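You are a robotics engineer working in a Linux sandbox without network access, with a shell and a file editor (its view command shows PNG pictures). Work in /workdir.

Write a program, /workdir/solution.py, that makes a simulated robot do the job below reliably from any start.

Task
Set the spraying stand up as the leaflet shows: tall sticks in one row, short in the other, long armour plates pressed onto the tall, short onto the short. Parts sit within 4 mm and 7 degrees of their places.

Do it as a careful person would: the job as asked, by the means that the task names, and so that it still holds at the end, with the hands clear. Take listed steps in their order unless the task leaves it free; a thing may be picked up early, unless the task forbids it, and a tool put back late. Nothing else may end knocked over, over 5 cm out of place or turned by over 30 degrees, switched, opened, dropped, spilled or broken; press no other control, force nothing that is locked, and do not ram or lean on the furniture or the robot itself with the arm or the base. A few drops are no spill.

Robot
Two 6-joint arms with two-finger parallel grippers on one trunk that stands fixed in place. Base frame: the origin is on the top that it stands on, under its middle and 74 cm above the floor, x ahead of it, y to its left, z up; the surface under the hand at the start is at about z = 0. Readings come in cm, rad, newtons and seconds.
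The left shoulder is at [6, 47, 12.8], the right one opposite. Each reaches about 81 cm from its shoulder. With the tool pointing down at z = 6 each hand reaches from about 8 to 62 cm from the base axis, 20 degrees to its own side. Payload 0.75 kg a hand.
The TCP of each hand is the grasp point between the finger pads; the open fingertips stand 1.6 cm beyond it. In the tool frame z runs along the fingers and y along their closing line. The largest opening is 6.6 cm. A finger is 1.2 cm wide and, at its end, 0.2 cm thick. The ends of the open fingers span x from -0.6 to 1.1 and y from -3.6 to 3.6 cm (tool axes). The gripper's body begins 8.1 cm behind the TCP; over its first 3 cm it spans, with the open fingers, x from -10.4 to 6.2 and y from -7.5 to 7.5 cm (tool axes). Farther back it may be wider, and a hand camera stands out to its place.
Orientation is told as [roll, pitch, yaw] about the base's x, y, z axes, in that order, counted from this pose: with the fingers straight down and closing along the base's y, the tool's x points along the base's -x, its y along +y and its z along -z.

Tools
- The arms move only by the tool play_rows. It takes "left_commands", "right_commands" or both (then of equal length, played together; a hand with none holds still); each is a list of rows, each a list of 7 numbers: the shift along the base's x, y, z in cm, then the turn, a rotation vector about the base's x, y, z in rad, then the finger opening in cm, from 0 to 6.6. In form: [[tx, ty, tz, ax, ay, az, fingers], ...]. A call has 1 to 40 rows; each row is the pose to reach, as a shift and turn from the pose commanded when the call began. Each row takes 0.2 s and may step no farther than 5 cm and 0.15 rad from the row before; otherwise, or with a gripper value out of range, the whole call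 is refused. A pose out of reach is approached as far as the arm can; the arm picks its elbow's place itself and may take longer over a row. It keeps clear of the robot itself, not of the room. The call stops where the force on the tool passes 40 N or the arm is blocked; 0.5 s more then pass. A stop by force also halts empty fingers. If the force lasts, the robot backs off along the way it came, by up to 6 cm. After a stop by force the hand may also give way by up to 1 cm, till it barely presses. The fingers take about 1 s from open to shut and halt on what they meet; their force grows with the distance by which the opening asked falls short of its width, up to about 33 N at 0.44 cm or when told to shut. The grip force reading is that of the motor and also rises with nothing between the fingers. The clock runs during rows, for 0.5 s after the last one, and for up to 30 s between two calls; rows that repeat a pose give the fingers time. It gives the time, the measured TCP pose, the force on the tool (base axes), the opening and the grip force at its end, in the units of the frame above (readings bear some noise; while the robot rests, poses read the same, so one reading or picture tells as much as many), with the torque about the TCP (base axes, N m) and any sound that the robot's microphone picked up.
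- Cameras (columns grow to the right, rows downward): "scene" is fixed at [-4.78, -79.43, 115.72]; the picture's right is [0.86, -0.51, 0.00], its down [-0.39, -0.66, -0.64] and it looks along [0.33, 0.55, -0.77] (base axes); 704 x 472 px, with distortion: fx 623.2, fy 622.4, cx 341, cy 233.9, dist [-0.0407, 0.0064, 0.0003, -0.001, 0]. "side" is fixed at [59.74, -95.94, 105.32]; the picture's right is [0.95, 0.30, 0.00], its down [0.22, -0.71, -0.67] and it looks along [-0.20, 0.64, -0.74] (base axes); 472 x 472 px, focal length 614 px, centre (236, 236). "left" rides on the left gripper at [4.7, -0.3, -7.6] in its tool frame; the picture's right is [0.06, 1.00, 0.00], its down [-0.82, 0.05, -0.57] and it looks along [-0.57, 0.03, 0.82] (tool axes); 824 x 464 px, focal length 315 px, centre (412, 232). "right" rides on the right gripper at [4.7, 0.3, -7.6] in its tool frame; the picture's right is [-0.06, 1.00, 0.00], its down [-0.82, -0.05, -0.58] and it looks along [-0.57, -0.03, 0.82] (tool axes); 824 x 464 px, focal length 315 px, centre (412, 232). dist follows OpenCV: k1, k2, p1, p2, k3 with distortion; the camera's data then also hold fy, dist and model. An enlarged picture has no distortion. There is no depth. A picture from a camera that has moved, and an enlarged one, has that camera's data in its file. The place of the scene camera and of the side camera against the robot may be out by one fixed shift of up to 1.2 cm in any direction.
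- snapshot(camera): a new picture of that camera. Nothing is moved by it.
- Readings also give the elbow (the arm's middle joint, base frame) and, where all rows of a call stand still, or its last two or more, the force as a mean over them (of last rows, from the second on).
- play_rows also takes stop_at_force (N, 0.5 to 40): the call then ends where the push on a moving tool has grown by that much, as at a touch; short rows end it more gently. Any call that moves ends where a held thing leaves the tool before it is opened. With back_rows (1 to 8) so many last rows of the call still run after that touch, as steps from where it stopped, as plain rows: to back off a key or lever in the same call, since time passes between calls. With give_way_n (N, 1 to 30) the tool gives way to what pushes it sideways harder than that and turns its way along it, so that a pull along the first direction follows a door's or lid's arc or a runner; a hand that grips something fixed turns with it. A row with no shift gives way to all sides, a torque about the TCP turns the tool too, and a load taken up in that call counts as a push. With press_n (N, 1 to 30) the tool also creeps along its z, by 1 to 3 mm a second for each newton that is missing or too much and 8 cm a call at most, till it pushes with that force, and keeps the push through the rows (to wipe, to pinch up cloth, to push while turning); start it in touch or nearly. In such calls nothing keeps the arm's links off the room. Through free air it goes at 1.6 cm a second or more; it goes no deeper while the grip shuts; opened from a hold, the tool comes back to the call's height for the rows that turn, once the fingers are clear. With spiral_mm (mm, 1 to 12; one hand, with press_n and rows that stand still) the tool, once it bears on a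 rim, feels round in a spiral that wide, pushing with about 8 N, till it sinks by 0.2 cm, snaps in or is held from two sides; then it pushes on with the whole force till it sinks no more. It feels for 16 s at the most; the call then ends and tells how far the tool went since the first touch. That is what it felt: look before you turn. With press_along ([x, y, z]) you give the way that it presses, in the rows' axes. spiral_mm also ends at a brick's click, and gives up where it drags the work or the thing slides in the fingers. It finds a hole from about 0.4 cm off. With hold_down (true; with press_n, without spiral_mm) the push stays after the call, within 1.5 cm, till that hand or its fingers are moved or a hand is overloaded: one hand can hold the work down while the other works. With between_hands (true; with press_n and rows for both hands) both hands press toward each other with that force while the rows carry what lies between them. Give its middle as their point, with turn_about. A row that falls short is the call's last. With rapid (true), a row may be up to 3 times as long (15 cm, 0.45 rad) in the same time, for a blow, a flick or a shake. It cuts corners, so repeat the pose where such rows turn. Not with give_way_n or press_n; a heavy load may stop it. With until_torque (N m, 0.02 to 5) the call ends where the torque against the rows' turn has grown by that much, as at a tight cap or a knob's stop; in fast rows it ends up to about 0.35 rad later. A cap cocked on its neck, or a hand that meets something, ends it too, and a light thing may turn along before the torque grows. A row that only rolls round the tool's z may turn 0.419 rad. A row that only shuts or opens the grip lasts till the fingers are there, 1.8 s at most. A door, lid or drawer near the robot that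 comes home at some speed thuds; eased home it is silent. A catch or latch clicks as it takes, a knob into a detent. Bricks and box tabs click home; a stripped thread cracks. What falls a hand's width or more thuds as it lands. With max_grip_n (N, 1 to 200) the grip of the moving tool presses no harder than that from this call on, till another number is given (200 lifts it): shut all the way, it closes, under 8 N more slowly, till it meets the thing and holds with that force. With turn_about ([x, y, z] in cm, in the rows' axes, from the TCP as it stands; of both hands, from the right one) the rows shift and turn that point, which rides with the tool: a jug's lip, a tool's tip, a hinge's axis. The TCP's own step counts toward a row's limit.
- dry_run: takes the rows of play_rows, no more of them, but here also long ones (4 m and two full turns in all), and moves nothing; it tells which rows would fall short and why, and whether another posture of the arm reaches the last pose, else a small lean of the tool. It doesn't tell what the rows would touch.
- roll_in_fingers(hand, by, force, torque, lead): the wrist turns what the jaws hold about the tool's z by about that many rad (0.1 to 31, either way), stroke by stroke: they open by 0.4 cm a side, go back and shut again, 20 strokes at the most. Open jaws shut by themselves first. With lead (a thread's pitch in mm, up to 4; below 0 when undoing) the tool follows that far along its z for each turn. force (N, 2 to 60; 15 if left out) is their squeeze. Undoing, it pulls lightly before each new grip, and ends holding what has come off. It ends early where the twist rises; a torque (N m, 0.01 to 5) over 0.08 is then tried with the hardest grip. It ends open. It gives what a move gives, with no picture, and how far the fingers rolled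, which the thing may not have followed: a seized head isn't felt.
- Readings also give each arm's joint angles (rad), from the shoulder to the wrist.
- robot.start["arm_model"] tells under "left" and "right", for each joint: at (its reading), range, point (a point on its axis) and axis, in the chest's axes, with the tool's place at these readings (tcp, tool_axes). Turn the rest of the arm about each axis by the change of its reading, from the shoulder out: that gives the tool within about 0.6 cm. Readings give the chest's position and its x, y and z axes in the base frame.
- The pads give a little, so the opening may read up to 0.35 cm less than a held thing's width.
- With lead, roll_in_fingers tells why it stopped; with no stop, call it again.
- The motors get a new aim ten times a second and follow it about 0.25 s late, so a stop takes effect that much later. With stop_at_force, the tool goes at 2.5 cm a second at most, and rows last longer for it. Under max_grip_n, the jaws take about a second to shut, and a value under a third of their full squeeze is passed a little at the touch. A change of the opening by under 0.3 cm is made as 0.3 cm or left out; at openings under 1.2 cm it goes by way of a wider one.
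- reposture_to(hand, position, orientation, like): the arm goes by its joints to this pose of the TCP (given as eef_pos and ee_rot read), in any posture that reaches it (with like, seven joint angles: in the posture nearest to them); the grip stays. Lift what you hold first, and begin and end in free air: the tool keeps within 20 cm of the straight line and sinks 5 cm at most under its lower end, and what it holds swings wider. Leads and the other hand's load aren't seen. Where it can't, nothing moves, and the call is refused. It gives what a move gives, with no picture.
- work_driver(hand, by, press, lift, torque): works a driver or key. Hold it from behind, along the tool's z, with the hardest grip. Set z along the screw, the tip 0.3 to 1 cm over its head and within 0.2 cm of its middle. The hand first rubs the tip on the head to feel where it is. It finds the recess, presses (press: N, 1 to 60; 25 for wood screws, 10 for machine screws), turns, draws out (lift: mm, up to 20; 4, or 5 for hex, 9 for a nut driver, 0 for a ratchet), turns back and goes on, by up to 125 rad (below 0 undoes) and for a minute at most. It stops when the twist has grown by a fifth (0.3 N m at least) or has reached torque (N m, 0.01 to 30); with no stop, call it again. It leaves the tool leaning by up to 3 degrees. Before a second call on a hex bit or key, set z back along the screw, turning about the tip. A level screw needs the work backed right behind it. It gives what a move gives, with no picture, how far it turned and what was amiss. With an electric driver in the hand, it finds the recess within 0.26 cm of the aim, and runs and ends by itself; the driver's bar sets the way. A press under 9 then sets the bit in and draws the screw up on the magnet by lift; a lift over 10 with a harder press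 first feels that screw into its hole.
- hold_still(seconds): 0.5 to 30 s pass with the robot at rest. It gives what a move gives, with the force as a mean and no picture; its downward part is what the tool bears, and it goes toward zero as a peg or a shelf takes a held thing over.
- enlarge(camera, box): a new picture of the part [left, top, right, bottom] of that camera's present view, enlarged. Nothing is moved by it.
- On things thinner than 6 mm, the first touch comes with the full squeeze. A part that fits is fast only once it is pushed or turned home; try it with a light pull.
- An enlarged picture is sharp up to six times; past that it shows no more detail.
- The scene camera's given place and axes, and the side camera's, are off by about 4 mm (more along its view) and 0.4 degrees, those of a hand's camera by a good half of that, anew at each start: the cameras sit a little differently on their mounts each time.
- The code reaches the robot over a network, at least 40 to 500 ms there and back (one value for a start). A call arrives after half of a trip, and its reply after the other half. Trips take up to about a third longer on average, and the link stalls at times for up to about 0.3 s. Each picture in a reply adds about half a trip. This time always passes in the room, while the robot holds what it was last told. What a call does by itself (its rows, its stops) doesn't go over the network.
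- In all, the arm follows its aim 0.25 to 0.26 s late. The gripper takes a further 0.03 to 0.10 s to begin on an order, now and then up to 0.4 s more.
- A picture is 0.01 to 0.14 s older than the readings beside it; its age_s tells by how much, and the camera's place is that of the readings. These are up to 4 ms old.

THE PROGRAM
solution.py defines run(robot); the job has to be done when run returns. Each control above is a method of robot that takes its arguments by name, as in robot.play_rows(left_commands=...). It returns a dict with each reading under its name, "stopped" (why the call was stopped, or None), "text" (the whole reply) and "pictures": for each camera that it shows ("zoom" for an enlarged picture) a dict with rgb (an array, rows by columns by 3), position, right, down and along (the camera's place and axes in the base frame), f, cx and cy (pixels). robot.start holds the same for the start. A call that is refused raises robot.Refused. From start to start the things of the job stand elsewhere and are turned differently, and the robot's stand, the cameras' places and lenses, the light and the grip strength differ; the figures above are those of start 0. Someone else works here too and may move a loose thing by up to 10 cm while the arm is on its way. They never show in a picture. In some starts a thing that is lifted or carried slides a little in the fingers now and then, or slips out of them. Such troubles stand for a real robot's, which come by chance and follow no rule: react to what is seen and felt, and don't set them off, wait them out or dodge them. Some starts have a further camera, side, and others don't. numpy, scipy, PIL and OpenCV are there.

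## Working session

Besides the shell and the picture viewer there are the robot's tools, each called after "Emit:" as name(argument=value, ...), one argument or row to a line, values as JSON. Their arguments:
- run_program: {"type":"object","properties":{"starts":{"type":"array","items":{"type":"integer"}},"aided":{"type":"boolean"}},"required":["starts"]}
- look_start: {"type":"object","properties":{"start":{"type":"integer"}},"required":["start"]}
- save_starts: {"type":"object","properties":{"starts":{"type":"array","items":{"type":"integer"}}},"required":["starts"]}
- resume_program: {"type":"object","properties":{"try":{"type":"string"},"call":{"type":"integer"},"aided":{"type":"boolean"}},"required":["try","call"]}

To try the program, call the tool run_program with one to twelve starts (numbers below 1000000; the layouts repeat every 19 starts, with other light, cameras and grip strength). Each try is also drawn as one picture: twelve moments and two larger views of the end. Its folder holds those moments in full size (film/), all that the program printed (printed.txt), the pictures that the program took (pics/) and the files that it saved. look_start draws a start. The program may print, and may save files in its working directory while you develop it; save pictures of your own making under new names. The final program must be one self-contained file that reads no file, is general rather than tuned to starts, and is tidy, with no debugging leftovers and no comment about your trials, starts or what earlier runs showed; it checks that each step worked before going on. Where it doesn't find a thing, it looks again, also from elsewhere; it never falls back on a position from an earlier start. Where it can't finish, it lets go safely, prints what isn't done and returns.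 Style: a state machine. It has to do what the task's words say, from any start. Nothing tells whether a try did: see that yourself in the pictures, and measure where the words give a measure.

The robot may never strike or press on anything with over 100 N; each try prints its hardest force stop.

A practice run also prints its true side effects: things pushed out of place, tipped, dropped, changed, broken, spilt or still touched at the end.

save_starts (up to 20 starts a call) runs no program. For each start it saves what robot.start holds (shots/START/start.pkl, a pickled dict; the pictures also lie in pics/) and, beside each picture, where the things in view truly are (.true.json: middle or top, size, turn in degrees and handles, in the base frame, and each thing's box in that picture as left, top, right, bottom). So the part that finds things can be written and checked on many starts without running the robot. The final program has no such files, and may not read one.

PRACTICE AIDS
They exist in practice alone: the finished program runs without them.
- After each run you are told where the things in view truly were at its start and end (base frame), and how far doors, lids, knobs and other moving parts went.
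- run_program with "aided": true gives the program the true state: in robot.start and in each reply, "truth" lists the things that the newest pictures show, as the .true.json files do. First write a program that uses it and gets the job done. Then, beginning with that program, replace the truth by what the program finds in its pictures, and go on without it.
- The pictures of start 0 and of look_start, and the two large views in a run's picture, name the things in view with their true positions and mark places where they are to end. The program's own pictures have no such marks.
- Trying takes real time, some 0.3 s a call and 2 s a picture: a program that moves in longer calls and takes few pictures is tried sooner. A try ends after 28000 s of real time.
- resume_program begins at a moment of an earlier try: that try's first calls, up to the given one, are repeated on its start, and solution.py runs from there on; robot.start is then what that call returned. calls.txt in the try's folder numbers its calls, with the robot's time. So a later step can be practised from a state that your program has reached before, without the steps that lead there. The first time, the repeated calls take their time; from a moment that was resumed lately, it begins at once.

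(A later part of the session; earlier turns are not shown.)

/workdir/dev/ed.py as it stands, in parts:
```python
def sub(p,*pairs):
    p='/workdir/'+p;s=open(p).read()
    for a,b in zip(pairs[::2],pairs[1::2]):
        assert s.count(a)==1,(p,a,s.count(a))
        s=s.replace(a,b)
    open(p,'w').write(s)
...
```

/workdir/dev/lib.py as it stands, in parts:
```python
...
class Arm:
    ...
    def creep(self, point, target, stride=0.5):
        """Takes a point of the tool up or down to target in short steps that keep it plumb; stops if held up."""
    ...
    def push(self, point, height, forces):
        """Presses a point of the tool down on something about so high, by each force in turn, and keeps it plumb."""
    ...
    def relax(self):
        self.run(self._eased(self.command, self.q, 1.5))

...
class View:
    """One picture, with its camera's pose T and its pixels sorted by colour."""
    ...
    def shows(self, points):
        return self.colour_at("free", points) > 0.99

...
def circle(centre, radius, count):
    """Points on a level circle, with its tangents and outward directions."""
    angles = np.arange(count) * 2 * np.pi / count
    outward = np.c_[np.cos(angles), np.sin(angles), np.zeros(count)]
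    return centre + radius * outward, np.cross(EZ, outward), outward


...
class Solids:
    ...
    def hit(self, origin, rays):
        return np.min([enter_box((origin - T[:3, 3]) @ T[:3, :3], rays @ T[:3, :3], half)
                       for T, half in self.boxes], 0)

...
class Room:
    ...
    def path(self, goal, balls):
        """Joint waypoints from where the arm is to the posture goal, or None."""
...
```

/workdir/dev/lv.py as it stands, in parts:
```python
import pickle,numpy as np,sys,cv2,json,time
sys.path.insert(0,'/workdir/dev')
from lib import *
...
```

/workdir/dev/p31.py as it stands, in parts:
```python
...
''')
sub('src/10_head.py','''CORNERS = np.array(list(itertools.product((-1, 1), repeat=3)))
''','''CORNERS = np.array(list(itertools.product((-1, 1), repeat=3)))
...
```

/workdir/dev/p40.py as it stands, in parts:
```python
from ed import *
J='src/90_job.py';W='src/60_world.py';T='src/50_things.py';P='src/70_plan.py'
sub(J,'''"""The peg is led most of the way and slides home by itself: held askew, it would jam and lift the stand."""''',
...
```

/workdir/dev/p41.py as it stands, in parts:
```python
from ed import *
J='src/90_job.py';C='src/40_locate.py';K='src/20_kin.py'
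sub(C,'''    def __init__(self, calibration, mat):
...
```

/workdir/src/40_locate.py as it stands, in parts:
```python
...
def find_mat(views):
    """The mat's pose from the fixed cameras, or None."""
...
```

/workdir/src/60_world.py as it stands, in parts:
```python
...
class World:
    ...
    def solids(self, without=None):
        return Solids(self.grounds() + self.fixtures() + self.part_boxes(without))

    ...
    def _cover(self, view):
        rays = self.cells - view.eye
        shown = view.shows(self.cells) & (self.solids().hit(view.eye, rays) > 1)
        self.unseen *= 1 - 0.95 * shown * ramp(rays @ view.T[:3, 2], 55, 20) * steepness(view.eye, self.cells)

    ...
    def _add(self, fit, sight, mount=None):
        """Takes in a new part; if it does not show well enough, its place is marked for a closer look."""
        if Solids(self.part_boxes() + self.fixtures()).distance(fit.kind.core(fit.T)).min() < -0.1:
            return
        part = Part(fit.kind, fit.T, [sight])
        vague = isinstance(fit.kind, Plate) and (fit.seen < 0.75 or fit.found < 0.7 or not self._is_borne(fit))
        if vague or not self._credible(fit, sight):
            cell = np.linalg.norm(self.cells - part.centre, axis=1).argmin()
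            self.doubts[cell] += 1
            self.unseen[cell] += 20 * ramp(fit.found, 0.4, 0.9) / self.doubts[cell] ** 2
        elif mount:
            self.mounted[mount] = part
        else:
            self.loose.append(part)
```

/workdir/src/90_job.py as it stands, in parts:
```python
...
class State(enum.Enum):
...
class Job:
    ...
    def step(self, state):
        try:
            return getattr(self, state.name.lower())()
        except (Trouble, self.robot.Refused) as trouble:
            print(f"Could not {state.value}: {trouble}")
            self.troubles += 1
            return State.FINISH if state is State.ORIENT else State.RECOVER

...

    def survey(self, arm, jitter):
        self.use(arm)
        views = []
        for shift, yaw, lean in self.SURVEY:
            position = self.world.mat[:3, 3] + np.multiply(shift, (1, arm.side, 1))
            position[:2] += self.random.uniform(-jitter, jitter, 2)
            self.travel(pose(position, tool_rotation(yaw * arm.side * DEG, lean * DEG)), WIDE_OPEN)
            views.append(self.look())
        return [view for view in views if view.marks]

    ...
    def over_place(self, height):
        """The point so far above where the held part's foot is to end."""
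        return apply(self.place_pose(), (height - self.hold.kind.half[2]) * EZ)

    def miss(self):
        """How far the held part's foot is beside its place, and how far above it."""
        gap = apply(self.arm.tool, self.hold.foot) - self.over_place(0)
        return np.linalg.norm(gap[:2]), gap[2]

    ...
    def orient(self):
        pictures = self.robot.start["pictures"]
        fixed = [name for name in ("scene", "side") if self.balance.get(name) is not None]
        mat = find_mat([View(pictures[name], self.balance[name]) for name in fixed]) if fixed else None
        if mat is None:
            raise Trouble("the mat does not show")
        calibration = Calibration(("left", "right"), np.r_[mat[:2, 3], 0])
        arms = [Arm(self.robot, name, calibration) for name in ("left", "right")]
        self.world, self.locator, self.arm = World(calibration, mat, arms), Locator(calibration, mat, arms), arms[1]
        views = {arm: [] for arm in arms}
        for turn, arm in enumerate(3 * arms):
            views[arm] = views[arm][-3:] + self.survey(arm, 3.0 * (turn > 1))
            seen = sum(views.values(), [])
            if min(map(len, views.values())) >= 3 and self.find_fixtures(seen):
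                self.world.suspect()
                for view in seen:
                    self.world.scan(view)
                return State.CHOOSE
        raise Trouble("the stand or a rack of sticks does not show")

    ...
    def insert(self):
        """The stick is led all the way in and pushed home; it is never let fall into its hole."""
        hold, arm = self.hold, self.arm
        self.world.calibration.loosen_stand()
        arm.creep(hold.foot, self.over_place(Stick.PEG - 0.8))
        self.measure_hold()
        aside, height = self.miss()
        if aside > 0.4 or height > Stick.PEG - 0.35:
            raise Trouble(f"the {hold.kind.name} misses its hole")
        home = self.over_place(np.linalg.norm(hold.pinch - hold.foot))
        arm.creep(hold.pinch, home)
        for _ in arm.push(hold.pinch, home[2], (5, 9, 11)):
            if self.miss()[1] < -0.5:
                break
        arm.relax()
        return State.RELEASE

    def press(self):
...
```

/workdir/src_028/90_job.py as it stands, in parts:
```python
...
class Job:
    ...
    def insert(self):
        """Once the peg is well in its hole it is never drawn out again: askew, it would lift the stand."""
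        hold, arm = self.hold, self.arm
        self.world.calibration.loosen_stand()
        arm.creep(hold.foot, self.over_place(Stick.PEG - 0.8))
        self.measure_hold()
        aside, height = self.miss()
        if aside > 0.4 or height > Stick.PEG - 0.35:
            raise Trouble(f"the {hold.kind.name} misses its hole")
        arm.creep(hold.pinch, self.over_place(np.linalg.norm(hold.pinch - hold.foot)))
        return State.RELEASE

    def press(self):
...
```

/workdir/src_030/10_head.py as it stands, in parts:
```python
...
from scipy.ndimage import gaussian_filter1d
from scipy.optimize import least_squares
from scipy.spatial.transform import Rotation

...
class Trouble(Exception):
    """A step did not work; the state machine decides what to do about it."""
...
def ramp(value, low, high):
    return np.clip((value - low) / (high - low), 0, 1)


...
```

```bash
cd /workdir; cat src/50_things.py
```

```text
# ------------------------------------------------------------------- things

def enter_box(origin, rays, half):
    """How far along each ray a box is entered, inf for a miss; all in the box's axes."""
    rays = np.where(np.abs(rays) < 1e-9, 1e-9, rays)
    a, b = (-half - origin) / rays, (half - origin) / rays
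    near, far = np.minimum(a, b).max(-1), np.maximum(a, b).min(-1)
    return np.where((near <= far) & (near > 0), near, np.inf)


class Solids:
    """Boxes, each a pose and half sizes, to keep clear of and to hide things."""
    FAR = 7.0

    def __init__(self, boxes):
        self.boxes = [(T, np.asarray(half, float)) for T, half in boxes]

    def distance(self, points):
        """From each point to the nearest box, up to FAR; negative inside."""
        flat = points.reshape(-1, 3)
        low, high = flat.min(0) - self.FAR, flat.max(0) + self.FAR
        nearest = np.full(len(flat), self.FAR)
        for T, half in self.boxes:
            extent = np.abs(T[:3, :3]) @ half
            if np.all(T[:3, 3] + extent > low) and np.all(T[:3, 3] - extent < high):
                x, y, z = np.abs(T[:3, :3].T @ (flat - T[:3, 3]).T) - half[:, None]
                outside = np.sqrt(np.maximum(x, 0) ** 2 + np.maximum(y, 0) ** 2 + np.maximum(z, 0) ** 2)
                nearest = np.minimum(nearest, outside + np.minimum(np.maximum(np.maximum(x, y), z), 0))
        return nearest.reshape(points.shape[:-1])

    def hit(self, origin, rays):
        return np.min([enter_box((origin - T[:3, 3]) @ T[:3, :3], rays @ T[:3, :3], half)
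                       for T, half in self.boxes], 0)

    def height(self, points):
        """The height of the topmost surface at these places."""
        return 50 - self.hit(points * [1, 1, 0] + 50 * EZ, -EZ)


def grasp(point, yaw, lean, depth):
    """The tool's pose when a point lies between the pads, so far behind the fingertips."""
    R = tool_rotation(yaw * DEG, lean * DEG)
    return pose(point - R @ (0.15, 0, FINGER_TIP - depth), R)


class Grasps:
    """Ways to hold a part: tool poses in its axes, widths, costs, and which will do for mounting it."""

    def __init__(self, rows):
        self.tools, self.widths, self.costs, self.firm = map(np.array, zip(*rows))


class Stick:
    """A painting stick along its z: peg, coloured body, collar, pointed pin."""
    RADIUS, PEG, COLLAR, PIN = 0.6, 1.6, 0.3, 1.0
    SYMMETRIES = np.array([flat_pose(0, 0, turn * DEG) for turn in range(0, 360, 15)])
    RESTS, SETTLING = [rot(EY * 90 * DEG)], [0]
    STRAY = 0.0

    def __init__(self, name, length, colour):
        self.name, self.colour = name, colour
        self.half = np.array([self.RADIUS, self.RADIUS, length / 2])
        self.low, self.high = self.PEG - length / 2, length / 2 - self.PIN - self.COLLAR
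        self.seat = -self.low
        self.hull = np.vstack([circle(z * EZ, self.RADIUS, 8)[0] for z in (self.low, self.high)])
        self.balls = np.array([[0, 0, z, self.RADIUS] for z in np.linspace(0.5 - length / 2, length / 2 - 0.5, 9)])
        high = [(grasp((self.high - drop) * EZ, 0, lean, 0.95), 2 * self.RADIUS,
                 0.1 * drop + ramp((self.high - drop - self.low) * np.sin(lean * DEG), 3.6, 5.0) + 0.3 * (lean < 10), True)
                for lean in (5, 15, 24, 32, 39, 46, 53) for drop in (1.3, 2.4)]
        by_tips = [(grasp((self.high - 2.4) * EZ, 0, lean, 0.15), 2 * self.RADIUS, 1.5, lean < 70)
                   for lean in (-45, -38, 52, 60, 67, 90)]
        anywhere = [(grasp(z * EZ, 0, lean, 0.15), 2 * self.RADIUS, 3.0, False)
                    for z in np.linspace(self.low + 0.35, self.high - 0.3, 6) for lean in range(40, 141, 10)]
        self.grasps = Grasps(high + by_tips + anywhere)

    @staticmethod
    def end_on(T, eye):
        """Whether too little of the body shows from there."""
        return abs(unit(eye - T[:3, 3]) @ T[:3, 2]) > np.cos(20 * DEG)

    def depth(self, T):
        """How far it reaches down from its middle."""
        return max(abs(T[2, 2]) * self.half[2], 0.7 * abs(T[2, 2]) * self.half[2] + self.RADIUS)

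    @staticmethod
    def _along(axis):
        side = unit(np.cross(EZ, axis))
        return np.c_[np.cross(side, axis), side, axis]

    def levelled(self, R):
        return self._along(unit(R[:, 2] * [1, 1, 0]))

    @staticmethod
    def oddness(T):
        return 0.0

    def core(self, T):
        return apply(T, segment(self.low * EZ, self.high * EZ, 0.5)[0])

    def outline(self, eye):
        """Points on the coloured body's outline as seen from eye, their tangents and outward directions."""
        heading = np.arctan2(eye[1], eye[0])
        grazing = np.arccos(self.RADIUS / max(np.hypot(eye[0], eye[1]), self.RADIUS))
        pieces = []
        for angle in (heading - grazing, heading + grazing):
            outward = rot(EZ * angle) @ EX
            points, tangents = segment(self.low * EZ, self.high * EZ, 0.3)
            pieces.append((points + self.RADIUS * outward, tangents, np.tile(outward, (len(points), 1))))
        for z, end in ((self.low, -1), (self.high, 1)):
            far_side = end < 0 and eye[2] < z
            outward = rot(np.outer(heading + np.pi * far_side + np.linspace(-1, 1, 7), EZ)) @ EX
            pieces.append((z * EZ + self.RADIUS * outward, np.cross(EZ, outward), np.tile(end * EZ, (7, 1))))
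        return stacked(pieces)

    def presence(self, view, T):
        """How much of the body's length shows its colour, in the middle or beside a gleam."""
        across = np.outer((-0.42, 0, 0.42), unit(np.cross(T[:3, 2], T[:3, 3] - view.eye)))
        return view.colour_at(self.colour, self.core(T) + across[:, None]).max(0).mean()

    def shows_in(self, view, T):
        return self.presence(view, T) > 0.45

    def _mismatches(self, view, centres, axes):
        """For each pose: low where the body alone has its colour, the collar is white and the peg is of brass."""
        body = np.linspace(self.low + 0.25, self.high - 0.25, 9)
        probes = np.array([(z, y, 1) for z in body for y in (-0.35, 0.35)]
                          + [(z, y, 0) for z in body for y in (-0.9, 0.9)]
                          + [(z, y, 0) for z in (self.low - 0.5, self.low - 1, self.high + 0.4, self.high + 0.8)
                             for y in (-0.48, 0.48)])
        across = unit(np.cross(axes, centres - view.eye))
        points = centres[:, None] + probes[:, :1] * axes[:, None] + probes[:, 1:2] * across[:, None]
        coloured = view.colour_at(self.colour, points)
        costs = np.where(probes[:, 2] > 0, 1 - 2 * coloured, coloured) * view.shows(points)
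        collars = centres + (self.high + self.COLLAR / 2) * axes + self.RADIUS * np.cross(axes, across)
        pegs = centres[:, None] + (self.low - np.c_[[0.5, 0.9, 1.3]]) * axes[:, None]
        ends = 2 * view.colour_at("grey", collars) + view.colour_at("yellow", pegs).sum(1)
        return (costs.sum(1) - ends) / (2 * len(body))

    def mismatch(self, view, T):
        return self._mismatches(view, T[None, :3, 3], T[None, :3, 2])[0]

    def _lying(self, places, grounds):
        """Middles and axes of sticks laid on the ground at these x, y and headings."""
        pitches = np.arange(-36, 37, 3)[:, None] * DEG
        spans = np.linspace(-1, 1, 15) * (self.half[2] - 0.1)
        z = spans / np.cos(pitches)
        radii = np.select([np.abs(z) > self.half[2], (z > self.low) & (z < self.high)], [-np.inf, self.RADIUS], 0.25)
        headings = rot(np.outer(places[:, 2], EZ)) @ EX
        floors = grounds.height(places[:, None] + spans[:, None] * headings[:, None])
        heights = (floors[:, None] + radii - spans * np.tan(pitches)).max(-1)
        pitch = pitches[(heights + 0.3 * np.abs(pitches.T)).argmin(1)]
        return np.c_[places[:, :2], heights.min(1)], np.cos(pitch) * headings + np.sin(pitch) * EZ

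    def guesses(self, view, point, grounds):
        """The two poses, one for each way round, in which a stick that lies near this point fits the view best."""
        random = np.random.default_rng(0)
        places = point * [1, 1, 0] + random.uniform(-1, 1, (3000, 3)) * (self.half[2], self.half[2], np.pi)
        for spread in (0.6, 0.25, 0.1, 0):
            centres, axes = self._lying(places, grounds)
            order = np.argsort(self._mismatches(view, centres, axes))
            places = np.repeat(places[order[:12]], 40, 0) + random.normal(0, spread, (480, 3)) * (1, 1, 0.25)
            places[::2, 2] += np.pi
        other = order[np.argmax(axes[order] @ axes[order[0]] < 0)]
        return [pose(centres[k], self._along(axes[k])) for k in (order[0], other)]


class Plate:
    """An armour plate: a channel along its x, open towards -z, with a round socket in its middle."""
    WALL, SOCKET = 0.2, 0.66
    ATTITUDES = [rot(axis * angle * DEG) for axis, angle in
                 ((EX, 0), (EX, 90), (EX, -90), (EX, 180), (EY, 90), (EY, -90))]
    SYMMETRIES = np.array([flat_pose(0, 0, turn * DEG) for turn in (0, 180)])
    RESTS, SETTLING = ATTITUDES[:2], [0, -15 * DEG, 15 * DEG]
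    STRAY = 0.6
    colour = "grey"

    def __init__(self, name, length, stick):
        self.name, self.stick = name, stick
        self.half = x, y, z = np.array([length / 2, 0.9, 0.65])
        self.seat = stick.seat + stick.high + stick.COLLAR + z
        self.hull = CORNERS * self.half
        self.balls = np.array([[a, b, 0, z] for a in np.linspace(0.5 - x, x - 0.5, 5) for b in (-0.35, 0.35)])
        leans, depths = np.arange(-180, 180, 7.5), (0.45, 0.3, 0.15, -0.1)
        across = [(grasp(np.zeros(3), 0, lean, depth), 2 * y, 2 * (0.45 - depth), abs(lean) < 50 and depth > 0)
                  for lean in leans for depth in depths]
        endwise = [(grasp(np.zeros(3), 90, lean, depth), length, 2 * (0.45 - depth) + 0.8, False)
                   for lean in leans for depth in depths]
        flatwise = [(pose(rotation=rot(EX * side * DEG)) @ grasp(np.zeros(3), 0, lean, depth), 2 * z, 1.4 - 2 * depth, False)
                    for side in (-90, 90) for lean in leans[np.abs(leans) < 61] for depth in depths[:3:2]]
        self.grasps = Grasps(across + endwise + flatwise)
        t, inner, roof = self.WALL / 2, y - self.WALL, z - self.WALL
        self.pieces = Solids([(pose((0, 0, z - t)), (x, y, t)), (pose((0, y - t, 0)), (x, t, z)),
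                              (pose((0, t - y, 0)), (x, t, z))]
                             + [(flat_pose(0, 0, turn * DEG), (0.95 * self.SOCKET, 0.25, z)) for turn in (0, 45, -45)])
        profile = np.array([[0, -y, z], [0, y, z], [0, y, -z], [0, inner, -z], [0, inner, roof],
                            [0, -inner, roof], [0, -inner, -z], [0, -y, -z]])
        normals = np.cross(EX, unit(np.roll(profile, -1, 0) - profile))
        lines = [(profile[k] - x * EX, profile[k] + x * EX, normals[k] + normals[k - 1], k < 2, k not in (3, 6))
                 for k in (0, 1, 2, 3, 6, 7)]
        lines += [(profile[k] + end, profile[(k + 1) % 8] + end, normals[k] + unit(end), False, k in (0, 1, 7))
                  for k in range(8) for end in (x * EX, -x * EX)]
        pieces = [(*circle(-z * EZ, self.SOCKET, 14)[:2], np.tile(-EZ, (14, 1)), *np.zeros((2, 14), bool))]
        for a, b, outward, *flags in lines:
            points, tangents = segment(a, b, 0.25)
            pieces.append((points, tangents, np.tile(unit(outward), (len(points), 1)), *np.tile(flags, (len(points), 1)).T))
        *self.edges, self.creases, self.outer = stacked(pieces)

    @staticmethod
    def end_on(T, eye):
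        return False

    def depth(self, T):
        return np.abs(T[2, :3]) @ self.half

    @staticmethod
    def levelled(R):
        """The nearest attitude in which it lies flat on one of its faces."""
        up = R[:, np.abs(R[2]).argmax()]
        up = up * np.sign(up[2])
        return rot(np.cross(up, EZ) / np.sinc(angle_between(up, EZ) / np.pi)) @ R

    @staticmethod
    def oddness(T):
        """How seldom a plate lies so."""
        return float(T[2, 2] < 0.99) + float(T[2, 2] < -0.5) + 2.0 * (abs(T[2, 0]) > 0.7)

    def core(self, T):
        """Points on the face that lies uppermost, where the light shows its colour."""
        axis = np.abs(T[2, :3]).argmax()
        points = np.mgrid[-0.8:0.8:5j, -0.6:0.6:3j, -0.6:0.6:3j].reshape(3, -1).T
        points[:, axis] = np.sign(T[2, axis])
        return apply(T, points * self.half)

    def _clear(self, eye):
        """For each edge point, how far beyond it the sight goes on, as a share of its distance."""
        points, _, outward = self.edges
        return self.pieces.hit(eye, points + 0.03 * outward - eye) - 1

    def outline(self, eye):
        """Points on the outline and the outer creases as seen from eye, their tangents and outward directions."""
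        beyond = self._clear(eye)
        return [column[np.isinf(beyond) | (self.creases & (beyond > 0))] for column in self.edges]

    def presence(self, view, T):
        return view.colour_at(self.colour, self.core(T)).mean()

    def shows_in(self, view, T):
        """Whether the upper face is grey and has edges all round."""
        axis = np.abs(T[2, :3]).argmax()
        corners = np.insert([(-1, -1), (1, -1), (1, 1), (-1, 1)], axis, np.sign(T[2, axis]), axis=1)
        corners = apply(T, corners * self.half)
        points, tangents = stacked(segment(a, b, 0.25) for a, b in zip(corners, np.roll(corners, 1, 0)))
        plain = view.contrast(points, tangents, round(0.05 * view.scale_at(T[:3, 3])) + 1)[view.shows(points)]
        return self.presence(view, T) > 0.6 and plain.sum() > 0.75 * len(plain)

    def _wrong_face(self, view, T):
        """Above zero where a smooth face shows in place of the socket, or the other way round."""
        facing = np.sign(apply(inv(T), view.eye)[2])
        along = np.linspace(-1, 1, 21)
        points = apply(T, [[(x, y, facing * self.half[2]) for x in along] for y in np.linspace(-0.55, 0.55, 7)])
        pixels = view.project(points)
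        if not view.shows(points).all():
            return 0.0
        light = np.log(sample(view.rgb, pixels).mean(2) / 256 + 12)
        light = light - light.mean(1, keepdims=True) - np.outer(light @ along / (along @ along), along)
        across, (dx, dy) = pixels[-1, 10] - pixels[0, 10], unit(pixels[3, -1] - pixels[3, 0])
        return facing * (ramp(light.std(), 0.03, 0.1) - 0.5) * ramp(abs(across @ (dy, -dx)), 2.5, 6)

    def mismatch(self, view, T):
        """Low where the edges that should show do so, the plate covers no ground and nothing round it is grey."""
        scale, eye = view.scale_at(T[:3, 3]), apply(inv(T), view.eye)
        step = max(1, int(scale / 10))
        grey, mat, wood, dark, free, bare = (view.masks[name][::step, ::step] / 255
                                             for name in ("grey", "mat", "wood", "dark", "free", "bare"))
        covered = np.isfinite(self.pieces.hit(eye, view.rays(view.pixel_grid(step)) @ T[:3, :3]))
        area = np.sum(np.where(covered, np.maximum(mat, wood) * (1 - dark), grey * bare) * free) * (step / scale) ** 2
        points, tangents = (column[self.outer & (self._clear(eye) > 0)] for column in self.edges[:2])
        points, tangents = apply(T, points), tangents @ T[:3, :3].T
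        lengths = np.linalg.norm(view.project(points + 0.25 * tangents) - view.project(points), axis=1) / scale
        edges = np.nansum((0.6 - view.contrast(points, tangents, round(0.02 * scale))) * lengths * view.shows(points))
        return area / 8 + 0.05 * edges + 0.25 * self._wrong_face(view, T)


TALL_STICK, SHORT_STICK = Stick("tall stick", 9.9, "red"), Stick("short stick", 6.9, "yellow")
LONG_PLATE, SHORT_PLATE = Plate("long plate", 4.4, TALL_STICK), Plate("short plate", 3.0, SHORT_STICK)
# The leaflet's steps: each kind of part, and the holes of the stand that it goes to.
STEPS = {TALL_STICK: range(0, 4), LONG_PLATE: range(0, 4), SHORT_STICK: range(4, 8), SHORT_PLATE: range(4, 8)}


@dataclass(eq=False)
class Part:
    kind: object
    T: np.ndarray
    sights: list = field(default_factory=list)
    failures: float = 0
    home: bool = False

    @property
    def centre(self):
        return self.T[:3, 3]

    @property
    def upright(self):
        return self.T[2, 2] > np.cos(45 * DEG)

    @property
    def best_scale(self):
        """Pixels for each cm in the closest sight of it."""
        return max((sight.scale_at(self.centre) for sight in self.sights), default=0.0)


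@dataclass(eq=False)
class Place:
    """A pose in which a part rests or is to rest: on the ground, in a hole, or mounted for good."""
    T: np.ndarray
    in_hole: bool = False
    mount: tuple = None
    part: Part = None


@dataclass
class Fit:
    """A part's fitted pose; seen and found are shares of its outline in the first view."""
    kind: object
    T: np.ndarray
    seen: float
    found: float


def closest_twin(kind, T, other):
    """Of the poses in which the part looks as in T, the one that is turned least from the other."""
    twins = T @ kind.SYMMETRIES
    return twins[np.einsum("nij,ij->n", twins[:, :3, :3], other[:3, :3]).argmax()]


def fit_pose(kind, start, views, frame, sigma, reaches=(0.5, 0.25, 0.12)):
    """Fits a part's outline to the views; it may leave start by about sigma, told in the axes of frame."""
    R, step, T = frame[:3, :3], np.zeros(6), start
    seen = found = 0.0
    for reach in reaches:
        marks = []
        for view in views:
            local, tangents, outward = kind.outline(apply(inv(T), view.eye))
            use = view.shows(apply(T, local))
            scale = view.scale_at(T[:3, 3])
            hits, normals, pixels = view.trace(apply(T, local[use]), tangents[use] @ T[:3, :3].T,
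                                               outward[use] @ T[:3, :3].T, kind.colour,
                                               max(2, round(reach * scale)), kind.STRAY)
            marks.append((view, local[use][hits], normals, pixels, scale, use))
        for narrowing in (0.7, 0.4, 0.3):
            information, pull = np.diag(1 / np.square(sigma)), -step / np.square(sigma)
            for view, local, normals, pixels, scale, use in marks[::-1]:
                points = apply(T, local)
                misses = np.nan_to_num(np.sum((pixels - view.project(points)) * normals, 1), nan=99)
                G = np.nan_to_num(view.gradient(points, normals))
                A = np.c_[G @ R, np.cross(points - frame[:3, 3] - R @ step[:3], G) @ R]
                weighted = A.T * robust_weights(misses, max(narrowing * reach * scale, 1.5)) / (1 + 0.03 * scale) ** 2
                information, pull = information + weighted @ A, pull + weighted @ misses
                seen, found = use.mean(), np.sum(np.abs(misses) < 1 + 0.035 * scale) / max(use.sum(), 1)
            step = step + np.linalg.solve(information, pull)
            T = nudged(frame, step) @ inv(frame) @ start
    return Fit(kind, T, seen, found)


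def guesses_from_blob(view, blob, ground, tilt, kinds):
    """Poses of plates on the ground, tilted so, that would give a blob about this outline: each with its error."""
    directions = circle(np.zeros(3), 1, 16)[0][:, :2]
    extent = (blob @ directions.T).max(0) + 0.5
    middle = (blob.min(0) + blob.max(0)) / 2
    turns = tilt @ rot(np.outer(np.arange(0, 180, 6) * DEG, EZ))
    for kind in kinds:
        for attitude in kind.ATTITUDES:
            rotations = turns @ attitude
            heights = ground + np.abs(rotations[:, 2]) @ kind.half
            centres = np.array([view.on_level(middle, z) for z in heights])
            upper = kind.hull[kind.hull @ attitude[2] > 0]
            for hull in (kind.hull, upper):
                gaps = extent - (view.project(hull @ rotations.swapaxes(1, 2) + centres[:, None]) @ directions.T).max(1)
                shifts = gaps @ directions / 8
                errors = np.nan_to_num(np.abs(gaps - shifts @ directions.T).mean(1), nan=1e3)
                k = errors.argmin()
                T = pose(view.on_level(middle + shifts[k], heights[k]), rotations[k])
                yield errors[k] / view.scale_at(centres[k]), kind, T


def find_rack(views, mat, kind):
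    """The pose of the rack in which these sticks stand, or None."""
    scale = 4
    low, high = mat[:2, 3] - MAT_HALF - 3, mat[:2, 3] + MAT_HALF + 3
    levels = RACK_TOP + np.linspace(0.6, kind.high - kind.low - 0.6, 4)
    votes = np.min([sum(top_view(view, kind.colour, z, low, high, scale) for view in views)
                    / (0.7 + sum(top_view(view, "free", z, low, high, scale) for view in views)) for z in levels], 0)
    votes = cv2.GaussianBlur(votes, (0, 0), 1.5)
    peaks = np.argwhere((votes > 0.25) & (votes == cv2.dilate(votes, np.ones((21, 21))))) / scale + low
    best = (0.0, None)
    for a, b in itertools.combinations(peaks, 2):
        if abs(np.linalg.norm(b - a) - np.ptp(RACK_HOLES[:, 1])) < 1:
            rack = flat_pose(*(a + b) / 2, np.arctan2(a[0] - b[0], b[1] - a[1]), RACK_TOP - RACK_HALF[2])
            score = sample(votes, (apply(rack, RACK_HOLES)[:, :2] - low)[:, ::-1] * scale).mean()
            best = max(best, (score, rack), key=lambda entry: entry[0])
    return best[1] if best[0] > 0.3 else None


def find_leaflet(views, mat):
    """The pose of the middle of the leaflet's foot, or None."""
    scale = 3
    low, high = mat[:2, 3] + [MAT_HALF[0] - 3, -55], mat[:2, 3] + [MAT_HALF[0] + 25, 55]
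    paper, wood, blue, free = (sum(top_view(view, name, 0.3, low, high, scale) for view in views)
                               for name in ("grey", "wood", "mat", "free"))
    contrast = (paper - 3 * wood - 3 * blue).clip(-free, free) / (free + 0.3)
    cells = np.moveaxis(np.mgrid[-36:37, -84:85], 0, -1) / scale
    best = (0.0, None)
    for yaw in np.arange(-15, 15.1, 0.5) * DEG:
        x, y = np.moveaxis(cells @ rot(EZ * yaw)[:2, :2], -1, 0)
        beyond = np.maximum(-x, np.abs(y) - LEAFLET_WIDTH / 2)
        kernel = np.clip(-beyond * scale, -1, 1) * (np.abs(beyond) < 2) * (x < 6)
        scores = cv2.filter2D(contrast, -1, kernel / np.abs(kernel).sum(), borderType=cv2.BORDER_CONSTANT)
        if scores.max() > best[0]:
            best = scores.max(), flat_pose(*(np.unravel_index(scores.argmax(), scores.shape) + low * scale) / scale, yaw)
    return best[1] if best[0] > 0.3 else None
```

```bash
cd /workdir; cat src/70_plan.py; cat dev/dbg.py dev/stop.py dev/ed.py
```

```text
# ----------------------------------------------------------------- planning

BACK_OFF, LIFT = 5.0, 3.2
MARGINS, MARGIN_COSTS = (0.75, 0.4, 0.25), (0.0, 0.5, 2.0)


def corridor(tools):
    """Round each grasp: the poses that the open hand passes, then those of the laden one."""
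    return np.array([tools, backed(tools, BACK_OFF / 2), backed(tools, BACK_OFF),
                     shifted(tools, LIFT / 2 * EZ), shifted(tools, LIFT * EZ)])


class Room:
    """The free space round one arm."""

    def __init__(self, world, arm, without=None):
        self.arm = arm
        grounds = world.grounds()
        table, (mat, half) = grounds[:2]
        self.floor = Solids([table, (mat, np.add(half, (0.25, 0.25, 0)))])
        self.things = Solids(grounds[2:] + world.fixtures() + world.part_boxes(without))
        self.parts, self.guards = Solids(world.part_boxes(without)), Solids(world.guards())

    def gaps(self, q, balls):
        """For each posture, how far these balls of the hand keep from the floor and from all else."""
        tools, joints = self.arm.bones(q)
        elbow, wrist = joints[..., 1:2, :], joints[..., 2:, :]
        centres, as_read = (balls[:, :3] @ T[..., :3, :3].swapaxes(-1, -2) + T[..., None, :3, 3]
                            for T in (tools, self.arm.kin.forward(q)))
        forearm = wrist + np.array([[0.2], [0.4], [0.6]]) * (elbow - wrist)
        jutting = (balls[:, 3] > 1) & (np.hypot(balls[:, 0], balls[:, 1]) > 4)
        own = np.linalg.norm(centres[..., jutting, None, :] - forearm[..., None, :, :], axis=-1).min(-1)
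        own = np.minimum((own - balls[jutting, 3] - 2.5).min(-1), (self.guards.distance(as_read) - balls[:, 3]).min(-1) + 0.7)
        others = np.minimum((self.things.distance(centres) - balls[:, 3]).min(-1),
                            self.things.distance(forearm).min(-1) - 3.5)
        return (self.floor.distance(centres) - balls[:, 3]).min(-1), np.minimum(others, own)

    def strain(self, tools, widths):
        """What it costs the arm to take these grasps, as if nothing stood in the way; inf where it can't."""
        tilt = np.arccos(np.clip(-tools[..., 2, 2], -1, 1))
        use = tilt < 63 * DEG
        cost = np.full(use.shape, np.inf)
        if use.any():
            tips = np.vstack([finger_corners(0, side, FINGER[:1]) for side in (-1, 1)])
            spread = np.broadcast_to(widths, use.shape)[use, None, None] / 2 + MARGINS[1]
            tips = tips + spread * np.outer(np.repeat([-1, 1], 4), EY)
            tips = tips @ tools[use][:, :3, :3].swapaxes(1, 2) + tools[use][:, None, :3, 3]
            use[use] = self.floor.distance(tips).min(-1) > 0.06
        if use.any():
            q = self.arm.joints_for(corridor(tools[use])[::2])
            comfort = self.arm.kin.comfort(q).min(0)
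            total = (1.5 * ramp(comfort, 0.35, 0.0) ** 2 + 0.15 * np.abs(q[0, :, 3]) + 0.1 * np.abs(q[0, :, 5])
                     + 2.5 * ramp(tilt[use], 22 * DEG, 63 * DEG) ** 2)
            cost[use] = np.where(comfort > 0.03, total, np.inf)
        return cost

    def crowding(self, tools, width):
        """What the things near the hand add to the cost of these grasps, and how far to open for each."""
        def gap(q, opening):
            floor, others = self.gaps(q, hand_balls(opening))
            return np.minimum(np.where(floor > 0.03, 8 * floor, -1), others).min(0)

        q = self.arm.joints_for(corridor(tools))
        openings = np.minimum(width + 2 * np.array(MARGINS), WIDE_OPEN)
        gaps = np.minimum([gap(q[:3], opening) for opening in openings], gap(q[3:], width))
        costs = 2.5 * ramp(gaps, 1.4, 0.2) ** 2 + 24 * ramp(gaps, 0.25, -0.35) + np.c_[list(MARGIN_COSTS)]
        costs[~(gaps > -0.35)] = np.inf
        return costs.min(0), openings[costs.argmin(0)]

    def obscurity(self, tools, point):
        """From 0 to 1, how nearly other parts hide this point from the hand's camera while both come down."""
        line = point + np.linspace(0.25, 0.9, 12)[:, None, None] * ((tools @ self.arm.eye)[:, :3, 3] - point)
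        return ramp(self.parts.distance(np.vstack([line + lift * EZ for lift in (0.8, 2.0)])).min(0), 0.6, 0.1)

    def opening_for(self, tool, width):
        """How far to open for this one grasp; None if it can't be taken."""
        if np.isfinite(self.strain(tool[None], width)[0]):
            costs, openings = self.crowding(tool[None], width)
            if np.isfinite(costs[0]):
                return openings[0]
        return None

    def _leeway(self, waypoints, balls):
        """By how much a path keeps the distance that is asked of it, and its least distance."""
        pieces = [np.linspace(a, b, int(np.abs(b - a).max() / 0.03) + 2) for a, b in zip(waypoints, waypoints[1:])]
        q = np.vstack(pieces)
        floor, others = self.gaps(q, balls)
        gaps = np.minimum(floor, others)
        way = 8 * np.r_[0, np.cumsum(np.abs(np.diff(q, axis=0)).max(1))]
        asked = np.minimum(np.minimum(gaps[0] + way, gaps[-1] + way[-1] - way) - 0.25, 2.0)
        return (gaps - asked).min(), gaps.min() - min(gaps[0], gaps[-1], 0.8)

    def _detours(self, start, goal):
        """Joint waypoints between two postures: the plainest first, then some at random."""
        kin, random = self.arm.kin, np.random.default_rng(0)
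        up = np.eye(6)[1] * kin.signs[1]
        lifts = sorted(itertools.product((0, 0.12, 0.25, 0.45), repeat=2), key=sum)
        drawn_in = kin.inverse(pose(kin.shoulder + (30, 0, 14), tool_rotation(0, 15 * DEG)))
        ends = [np.r_[q[0], drawn_in[1:5], q[5]] for q in (start, goal)]
        yield from ([start + a * up, goal + b * up] for a, b in lifts)
        yield from ([start + a * up, *ends, goal + b * up] for a, b in lifts)
        for _ in range(300):
            shares = np.sort(random.uniform(-0.3, 1.3, (2, 6)).clip(0, 1), 0)
            vias = start + shares * (goal - start) + random.normal(0, 0.15, (2, 6)) + random.uniform(0, 0.4) * up
            if kin.comfort(vias).min() > 0.03:
                yield [start + random.uniform(0, 0.15) * up, *vias, goal + random.uniform(0, 0.15) * up]

    def path(self, goal, balls):
        """Joint waypoints from where the arm is to the posture goal, or None."""
        start, best = self.arm.q, (-np.inf, None)
        if self.arm.kin.comfort(goal) < 0:
            return None
        for count, detour in enumerate(self._detours(start, goal)):
            waypoints = [start, *detour, goal]
            leeway, least = self._leeway(waypoints, balls)
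            if least > -0.3 and leeway > best[0]:
                best = leeway, [b for a, b in zip(waypoints, waypoints[1:]) if np.any(a != b)] or [goal]
            if best[0] >= -0.01 * max(count - 30, 0):
                break
        return best[1]


class Reach:
    """What it costs each arm to hold a part with each grasp in one place; crowding is added when asked for."""
    UNCHECKED = 0.1

    def __init__(self, rooms, kind, place, grasps, settling=(0,)):
        self.rooms, self.place, self.grasps = rooms, place, grasps
        self.base = apply(place.T, kind.hull[:, 2].min() * EZ)
        poses, extras = [], []
        for roll in settling:
            tipped = place.T @ pose(rotation=rot(EX * roll))
            rise = (np.abs(tipped[2, :3]) - np.abs(place.T[2, :3])) @ kind.half
            poses += list(shifted(tipped, rise * EZ) @ kind.SYMMETRIES)
            extras += [0.8 * (roll != 0)] * len(kind.SYMMETRIES)
        self.poses = np.array(poses)
        self.tools = self.poses[:, None] @ grasps.tools
        self.costs = np.array([room.strain(self.tools, grasps.widths) for room in rooms]) + np.c_[extras]
        if place.in_hole or place.mount:
            self.costs[..., ~grasps.firm] = np.inf
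        self.best = self.costs.min(1) + self.UNCHECKED
        self.choices = {}

    def shun(self, part, failed_grasps):
        """Makes a part dearer by its failures, and most of all the grasps like those that failed."""
        self.costs += 1.5 * part.failures
        for arm, tool in failed_grasps:
            cosines = (np.einsum("...ij,ij->...", self.tools[..., :3, :3], tool[:3, :3]) - 1) / 2
            index = [room.arm for room in self.rooms].index(arm)
            near = ramp(np.linalg.norm(self.tools[..., :3, 3] - tool[:3, 3], axis=-1), 4.0, 2.0)
            self.costs[index] += 4 * near * ramp(np.arccos(cosines.clip(-1, 1)), 40 * DEG, 5 * DEG)
        self.best = self.costs.min(1) + self.UNCHECKED

    def check(self, arm, grasp):
        """Works out the true cost; tells whether it was known before."""
        if (arm, grasp) in self.choices:
            return True
        costs = self.costs[arm, :, grasp]
        order = np.argsort(costs)[:max(1, min(12, np.isfinite(costs).sum()))]
        self.best[arm, grasp], self.choices[arm, grasp] = np.inf, None
        if np.isfinite(costs[order[0]]):
            crowding, openings = self.rooms[arm].crowding(self.tools[order, grasp], self.grasps.widths[grasp])
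            if self.place.in_hole or self.place.mount:
                crowding += 1.5 * self.rooms[arm].obscurity(self.tools[order, grasp], self.base)
            k = np.argmin(costs[order] + crowding)
            self.best[arm, grasp] = costs[order[k]] + crowding[k]
            self.choices[arm, grasp] = self.poses[order[k]], openings[k]
        return False


@dataclass
class Leg:
    """One transfer of a part: by which arm and grasp (the tool in the part's axes), and where to."""
    cost: float
    arm: Arm
    part: Part
    grasp: np.ndarray
    width: float
    opening: float
    place: Place


class Planner:
    """Finds the cheapest way for parts of one kind to their places, by way of resting places if need be."""
    LEG_COST = 2.0

    def __init__(self, world, kind, parts):
        self.world, self.kind, self.arms = world, kind, world.arms
        self.rooms = [Room(world, arm) for arm in self.arms]
        self.sources = []
        for part in parts:
            rooms = [Room(world, arm, part) for arm in self.arms]
            self.sources.append(Reach(rooms, kind, Place(part.T, part=part), kind.grasps))
            self.sources[-1].shun(part, world.failed_grasps)
        self.stages = None

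    def _stage(self):
        places = self.world.resting_places(self.kind)
        self.stages = [(Reach(self.rooms, self.kind, place, self.kind.grasps, self.kind.SETTLING),
                        Reach(self.rooms, self.kind, place, self.kind.grasps)) for place in places]

    def _cheapest(self, goals, stages):
        """The cheapest chain of (reach, arm, grasp) by the costs as they are known so far, and its cost."""
        takes, puts = self.sources + [take for _, take in stages], goals + [put for put, _ in stages]
        take = np.array([reach.best for reach in takes]) + self.kind.grasps.costs + self.LEG_COST
        put = np.array([reach.best for reach in puts])
        to_go = np.r_[np.zeros(len(goals)), np.full(len(stages), np.inf)]
        for _ in range(4):
            held = put + to_go[:, None, None]
            totals = (take + held.min(0)).reshape(len(takes), -1)
            to_go[len(goals):] = totals[len(self.sources):].min(1)
        index = totals[:len(self.sources)].min(1).argmin()
        cost, chain = totals[index].min(), []
        while np.isfinite(cost):
            arm, grasp = np.unravel_index(totals[index].argmin(), put.shape[1:])
            target = held[:, arm, grasp].argmin()
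            chain += [(takes[index], arm, grasp), (puts[target], arm, grasp)]
            if target < len(goals):
                break
            index = target - len(goals) + len(self.sources)
        return cost, chain

    def _settled(self, goals, stages):
        while True:
            cost, chain = self._cheapest(goals, stages)
            if all([reach.check(arm, grasp) for reach, arm, grasp in chain]):
                return cost, chain

    def route(self, places, direct=False):
        """The first leg of the cheapest way to any of these places, or None."""
        if not self.sources or not places:
            return None
        goals = [Reach(self.rooms, self.kind, place, self.kind.grasps) for place in places]
        cost, chain = self._settled(goals, [])
        if cost > 2 * self.LEG_COST + 1 and not direct:
            if self.stages is None:
                self._stage()
            cost, chain = self._settled(goals, [stage for stage in self.stages
                                                if all(np.linalg.norm(stage[0].place.T[:2, 3] - place.T[:2, 3]) > 1
                                                       for place in places if place.mount)])
        if not chain:
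            return None
        (source, arm, grasp), (target, _, _) = chain[:2]
        taken, opening = source.choices[arm, grasp]
        part, grasps = source.place.part, self.kind.grasps
        return Leg(cost, self.arms[arm], part, inv(part.T) @ taken @ grasps.tools[grasp],
                   grasps.widths[grasp], opening, target.place)


def find_handle(world, part, T):
    """A leg that takes a mounted plate by its sides as if it had the pose T, or None."""
    grasps, place = part.kind.grasps, Place(T, in_hole=True)
    reach = Reach([Room(world, arm, part) for arm in world.arms], part.kind, place, grasps)
    reach.shun(part, world.failed_grasps)
    while True:
        arm, grasp = np.unravel_index(np.argmin(reach.best + grasps.costs), reach.best.shape)
        if np.isinf(reach.best[arm, grasp]):
            return None
        if reach.check(arm, grasp):
            taken, opening = reach.choices[arm, grasp]
            return Leg(reach.best[arm, grasp], world.arms[arm], part, inv(T) @ taken @ grasps.tools[grasp],
                       grasps.widths[grasp], opening, place)


def find_drops(world, hold):
    """Tool poses, the best first, that bring a part down on a free spot of the mat, however it is held."""
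    turns = np.array([pose(rotation=tool_rotation(yaw * DEG, lean * DEG))
                      for yaw in range(0, 360, 30) for lean in range(-50, 51, 10)])
    balls = hold.balls()
    lowest = (turns[:, 2, :3] @ balls[:, :3].T - balls[:, 3]).min(1)
    middles = turns[:, :3, :3] @ hold.T[:3, 3]
    room, drops = Room(world, hold.arm), []
    for spot in world.free_spots(hold.kind):
        tools = shifted(turns, np.c_[spot[:2] - middles[:, :2], MAT_TOP + 0.15 - lowest])
        costs = room.strain(tools, hold.width) + 3 * (middles[:, 2] - lowest)
        usable = np.flatnonzero(np.isfinite(costs))
        if len(usable):
            costs[usable] += room.crowding(tools[usable], hold.width)[0]
            drops += [(costs[k], tools[k]) for k in np.argsort(costs)[:3] if np.isfinite(costs[k])]
    return [tool for _, tool in sorted(drops, key=lambda drop: drop[0])]


def find_vantage(world, points, weights, at_work, random):
    """The arm and the tool pose from which most of these weighted points show, or None."""
    count, solids, best = 400, world.solids(), (0.0, None)
    targets = points[random.choice(len(points), count, p=weights / weights.sum())]
    tools = np.array([pose(target, tool_rotation(random.uniform(-np.pi, np.pi), random.uniform(-15, 40) * DEG))
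                      for target in targets])
    for arm in world.arms:
        camera = arm.camera_in_tool()
        aims = apply(camera, np.outer(random.uniform(16, 25, count), unit((0, -0.3, 1))))
        poses = shifted(tools, -np.einsum("nij,nj->ni", tools[:, :3, :3], aims))
        q = arm.joints_for(poses)
        use = arm.kin.comfort(q) > 0.1
        poses, q, cameras = poses[use], q[use], poses[use] @ camera
        x, y, z = np.moveaxis((points - cameras[:, None, :3, 3]) @ cameras[:, :3, :3], -1, 0)
        clear_of_fingers = (y < -0.15 * z) | (np.abs(x) < 0.28 * z)
        worth = weights * (np.abs(x) < 1.15 * z) * (np.abs(y) < 0.65 * z) * clear_of_fingers
        worth *= ramp(z, 55, 20) * steepness(cameras[:, None, :3, 3], points) ** 2
        worth *= (1 + 0.3 * (arm is at_work)) / (1 + 0.08 * np.abs(q - arm.q).max(-1, keepdims=True))
        ranking = np.argsort(-worth.sum(1))[:40]
        if len(ranking):
            roomy = np.minimum(*Room(world, arm).gaps(q[ranking], hand_balls(WIDE_OPEN))) > 1.8
            for k in ranking[roomy][:12]:
                eye = cameras[k, :3, 3]
                score = np.sum(worth[k] * (solids.hit(eye, points - eye) > 0.95))
                best = max(best, (score, (arm, poses[k])), key=lambda entry: entry[0])
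    return best[1]




import pickle,time,traceback,builtins
np.set_printoptions(precision=2,suppress=True,linewidth=200)
class Spy:
    def __init__(s,robot): s.r=robot; s.calls=[]; s.start=robot.start; s.Refused=robot.Refused; s.last=robot.start
    def __getattr__(s,n):
        f=getattr(s.r,n)
        def g(**k):
            r=f(**k); s.last=r; s.calls.append((n,k,{a:b for a,b in r.items() if a not in('pictures','text')})); return r
        return g
class DevJob(Job):
    STOP=None
    def __init__(s,robot):
        super().__init__(robot);s.log=[];s.f=open('trace.txt','w');s.state=None;s.t0=time.time()
    def note(s,*a): builtins.print(*a,file=s.f,flush=True)
    def step(s,state):
        s.state=state;t=time.process_time();n=len(s.robot.calls)
        new=super().step(state)
        x=''
        if state is State.CHOOSE and new is State.APPROACH:
            l=s.leg;x=f'{l.arm.name} {l.part.kind.name} {l.part.centre} up{l.part.T[2,:3]} w{l.width} -> {l.place.mount[1] if l.place.mount else l.place.T[:3,3]} cost {l.cost:.1f} z{(l.part.T@l.grasp)[:3,2]}'
        if state in(State.ORIENT,State.SEARCH) and s.world: x=str([s.world.missing(k) for k in STEPS])
        if s.hold and hasattr(s.hold,'fit'): x+=f' hold {s.hold.T[:3,3]} found {s.hold.fit.found:.2f} seen {s.hold.fit.seen:.2f} miss {np.array(s.miss())}'
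        if state is State.CHECK and s.place.mount in s.world.mounted: x=str(offset(s.world.seat(*s.place.mount),s.world.mounted[s.place.mount].T)*[1,1,1,57,57,57])+str(s.world.mounted[s.place.mount].home)
        s.note(f"{state.name}>{new.name} call {n}-{len(s.robot.calls)} look {len(s.log)} t {s.robot.last.get('t')} cpu {time.process_time()-t:.1f} {x}")
        if s.STOP and s.STOP(s): return State.FINISH
        return new
    def look(s):
        v=super().look();w=s.world;h=s.hold
        s.log.append(dict(state=s.state.name,call=len(s.robot.calls),arm=s.arm.name,T=v.T,tool=v.tool,q=s.arm.q,opening=s.arm.opening,marks=v.marks,stand=w.calibration.stand,mat=w.mat,bal=s.balance[s.arm.name],
            racks={k.name:r for k,r in w.racks.items()},leaflet=w.leaflet,loose=[(p.kind.name,p.T) for p in w.loose],mounted=[(k.name,i) for k,i in w.mounted],hold=h and (h.kind.name,h.T,h.width),
            target=s.leg and (s.leg.part.kind.name,s.leg.part.T),truth=s.robot.last.get('truth'),x=w.calibration.x.copy()))
        return v
def run(robot):
    global print
    job=DevJob(Spy(robot));count=[0]
    def print(*a):
        job.note('##',*a)
        if isinstance(a[0],str) and a[0].startswith(('Could','Not','The')):
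            count[0]+=1
            if count[0]<5 or not a[0].startswith('Could'): builtins.print(str(a[0])[:150])
    try: job.run()
    except Exception: builtins.print(traceback.format_exc()[-700:]);job.note(traceback.format_exc())
    finally:
        pickle.dump(job.log,open('log.pkl','wb'));pickle.dump(job.robot.calls,open('calls.pkl','wb'));job.f.close()
        builtins.print('real',round(time.time()-job.t0),'cpu',round(time.process_time()),'troubles',job.troubles)
Job.MAX_TROUBLES=12
def sub(p,*pairs):
    p='/workdir/'+p;s=open(p).read()
    for a,b in zip(pairs[::2],pairs[1::2]):
        assert s.count(a)==1,(p,a,s.count(a))
        s=s.replace(a,b)
    open(p,'w').write(s)
def between(p,a,b,new):
    p='/workdir/'+p;s=open(p).read();i=s.index(a);j=s.index(b,i+1);open(p,'w').write(s[:i]+new+s[j:])
```

```bash
cd /workdir/dev; cat > /tmp/ed1.py <<'EOF'
import sys; sys.path.insert(0,'/workdir/dev')
from ed import *
sub('src/90_job.py',
'''        """The stick is led all the way in and pushed home; it is never let fall into its hole."""''',
'''        """The stick is led all the way in; it is never let fall into its hole."""''',
'''        home = self.over_place(np.linalg.norm(hold.pinch - hold.foot))
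        arm.creep(hold.pinch, home)
        for _ in arm.push(hold.pinch, home[2], (5, 9, 11)):
            if self.miss()[1] < -0.5:
                break
        arm.relax()
        return State.RELEASE
''','''        arm.creep(hold.pinch, self.over_place(np.linalg.norm(hold.pinch - hold.foot)))
        return State.RELEASE
''',
'''        except (Trouble, self.robot.Refused) as trouble:''','''        except (Trouble, ValueError, self.robot.Refused) as trouble:''',
'''        pictures = self.robot.start["pictures"]
        fixed = [name for name in ("scene", "side") if self.balance.get(name) is not None]
        mat = find_mat([View(pictures[name], self.balance[name]) for name in fixed]) if fixed else None
        if mat is None:
            raise Trouble("the mat does not show")
        calibration''','''        mat = self.seek_mat()
        calibration''',
'''    def survey(self, arm, jitter):''','''    def seek_mat(self):
        """Seeks the mat with the fixed cameras and, failing that, with those on the hands and in new pictures."""
        pictures = dict(self.robot.start["pictures"])
        for cameras in 2 * [("scene", "side"), ("left", "right")]:
            names = [name for name in cameras if self.balance.get(name) is not None]
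            mat = find_mat([View(pictures[name], self.balance[name]) for name in names]) if names else None
            if mat is not None:
                return mat
            pictures.update({name: self.robot.snapshot(camera=name)["pictures"][name] for name in names})
        raise Trouble("the mat does not show")

    def survey(self, arm, jitter):''')
sub('src/60_world.py',
'''        shown = view.shows(self.cells) & (self.solids().hit(view.eye, rays) > 1)
''','''        surroundings = self.cells + circle(np.zeros(3), 2.0, 6)[0][:, None]
        shown = view.shows(self.cells) * view.shows(surroundings).mean(0) * (self.solids().hit(view.eye, rays) > 1)
''',
'''20 * ramp(fit.found, 0.4, 0.9) / self.doubts[cell] ** 2''','''(3 + 17 * ramp(fit.found, 0.4, 0.9)) / self.doubts[cell] ** 2''')
sub('src/10_head.py','from scipy.optimize import least_squares\n','')
EOF
python3 /tmp/ed1.py; grep -n least_squares ../src/*.py; ./build.sh dev/dbg.py dev/stop.py; ls; ls ../shots | head -50; ls ../runs
```

```text
a1.py
a10.py
a11.py
a12.py
a13.py
a14.py
a15.py
a16.py
a17.py
a18.py
a19.py
a2.py
a20.py
a21.py
a22.py
a3.py
a4.py
a5.py
a6.py
a7.py
a8.py
a9.py
b1.py
b2.py
b3.py
b4.py
b5.py
b6.py
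b7.py
base.py
build.sh
c1.py
c10.py
c11.py
c12.py
c13.py
c2.py
c3.py
c4.py
c5.py
c6.py
c7.py
c8.py
c9.py
d1.py
d2.py
d3.py
d4.py
d5.py
d6.py
d7.py
dbg.py
e1.py
e2.py
e3.py
e4.py
e5.py
ed.py
ed1.py
f1.py
f2.py
f3.py
f4.py
f5.py
f6.py
f7.py
fault.py
fault2.py
g1.py
g2.py
g3.py
g4.py
g5.py
g6.py
g7.py
g8.py
g9.py
h1.py
h2.py
i1.py
j1.py
j2.py
k1.py
k10.py
k11.py
k2.py
k3.py
k4.py
k5.py
k6.py
k7.py
k8.py
k9.py
lib.py
lv.py
m1.py
m2.py
mkj.py
n1.py
n2.py
n3.py
n4.py
n5.py
n6.py
n6b.py
n7.py
n8.py
p30.py
p31.py
p32.py
p33.py
p34.py
p35.py
p36.py
p37.py
p38.py
p39.py
p40.py
p41.py
q1.py
q2.py
q3.py
q4.py
q5.py
q6.py
stop.py
t1.py
ut.py
x0.py
x1.py
x1r.py
x2r.py
x3r.py
x_self.py
xj1.py
xj2.py
xj3.py
xj4.py
xj5.py
xj6.py
zz.py
0
1
10
11
12
13
14
15
16
17
18
2
3
4
5
6
7
8
9
002_start0
003_start0
004_start0
004_start19
005_start0
005_start3
005_start9
006_start0
006_start3
007_start0
008_start3
009_start3
010_start3
011_start3
012_start3
013_start0
013_start6
014_start0
014_start6
015_start0
015_start6
016_start1
016_start2
016_start3
016_start5
016_start6
016_start9
017_start6
017_start9
018_start21
018_start22
018_start24
018_start25
018_start26
018_start27
018_start28
018_start29
018_start30
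018_start33
018_start35
018_start36
019_start37
019_start38
019_start39
019_start41
019_start42
019_start44
019_start46
019_start48
019_start50
019_start51
020_start42
021_start42
022_start42
023_start42
024_start21
024_start24
024_start26
024_start29
024_start33
024_start38
024_start41
024_start42
024_start44
024_start5
025_start42
026_start29
027_start42
028_start52
028_start53
028_start54
028_start55
028_start56
028_start57
028_start58
028_start59
028_start60
028_start61
028_start62
028_start63
029_start64
029_start65
029_start66
029_start67
029_start68
029_start69
029_start70
029_start71
029_start72
029_start73
029_start74
029_start75
030_start76
030_start77
030_start78
030_start79
030_start80
030_start81
030_start82
030_start83
030_start84
030_start85
030_start86
030_start87
```

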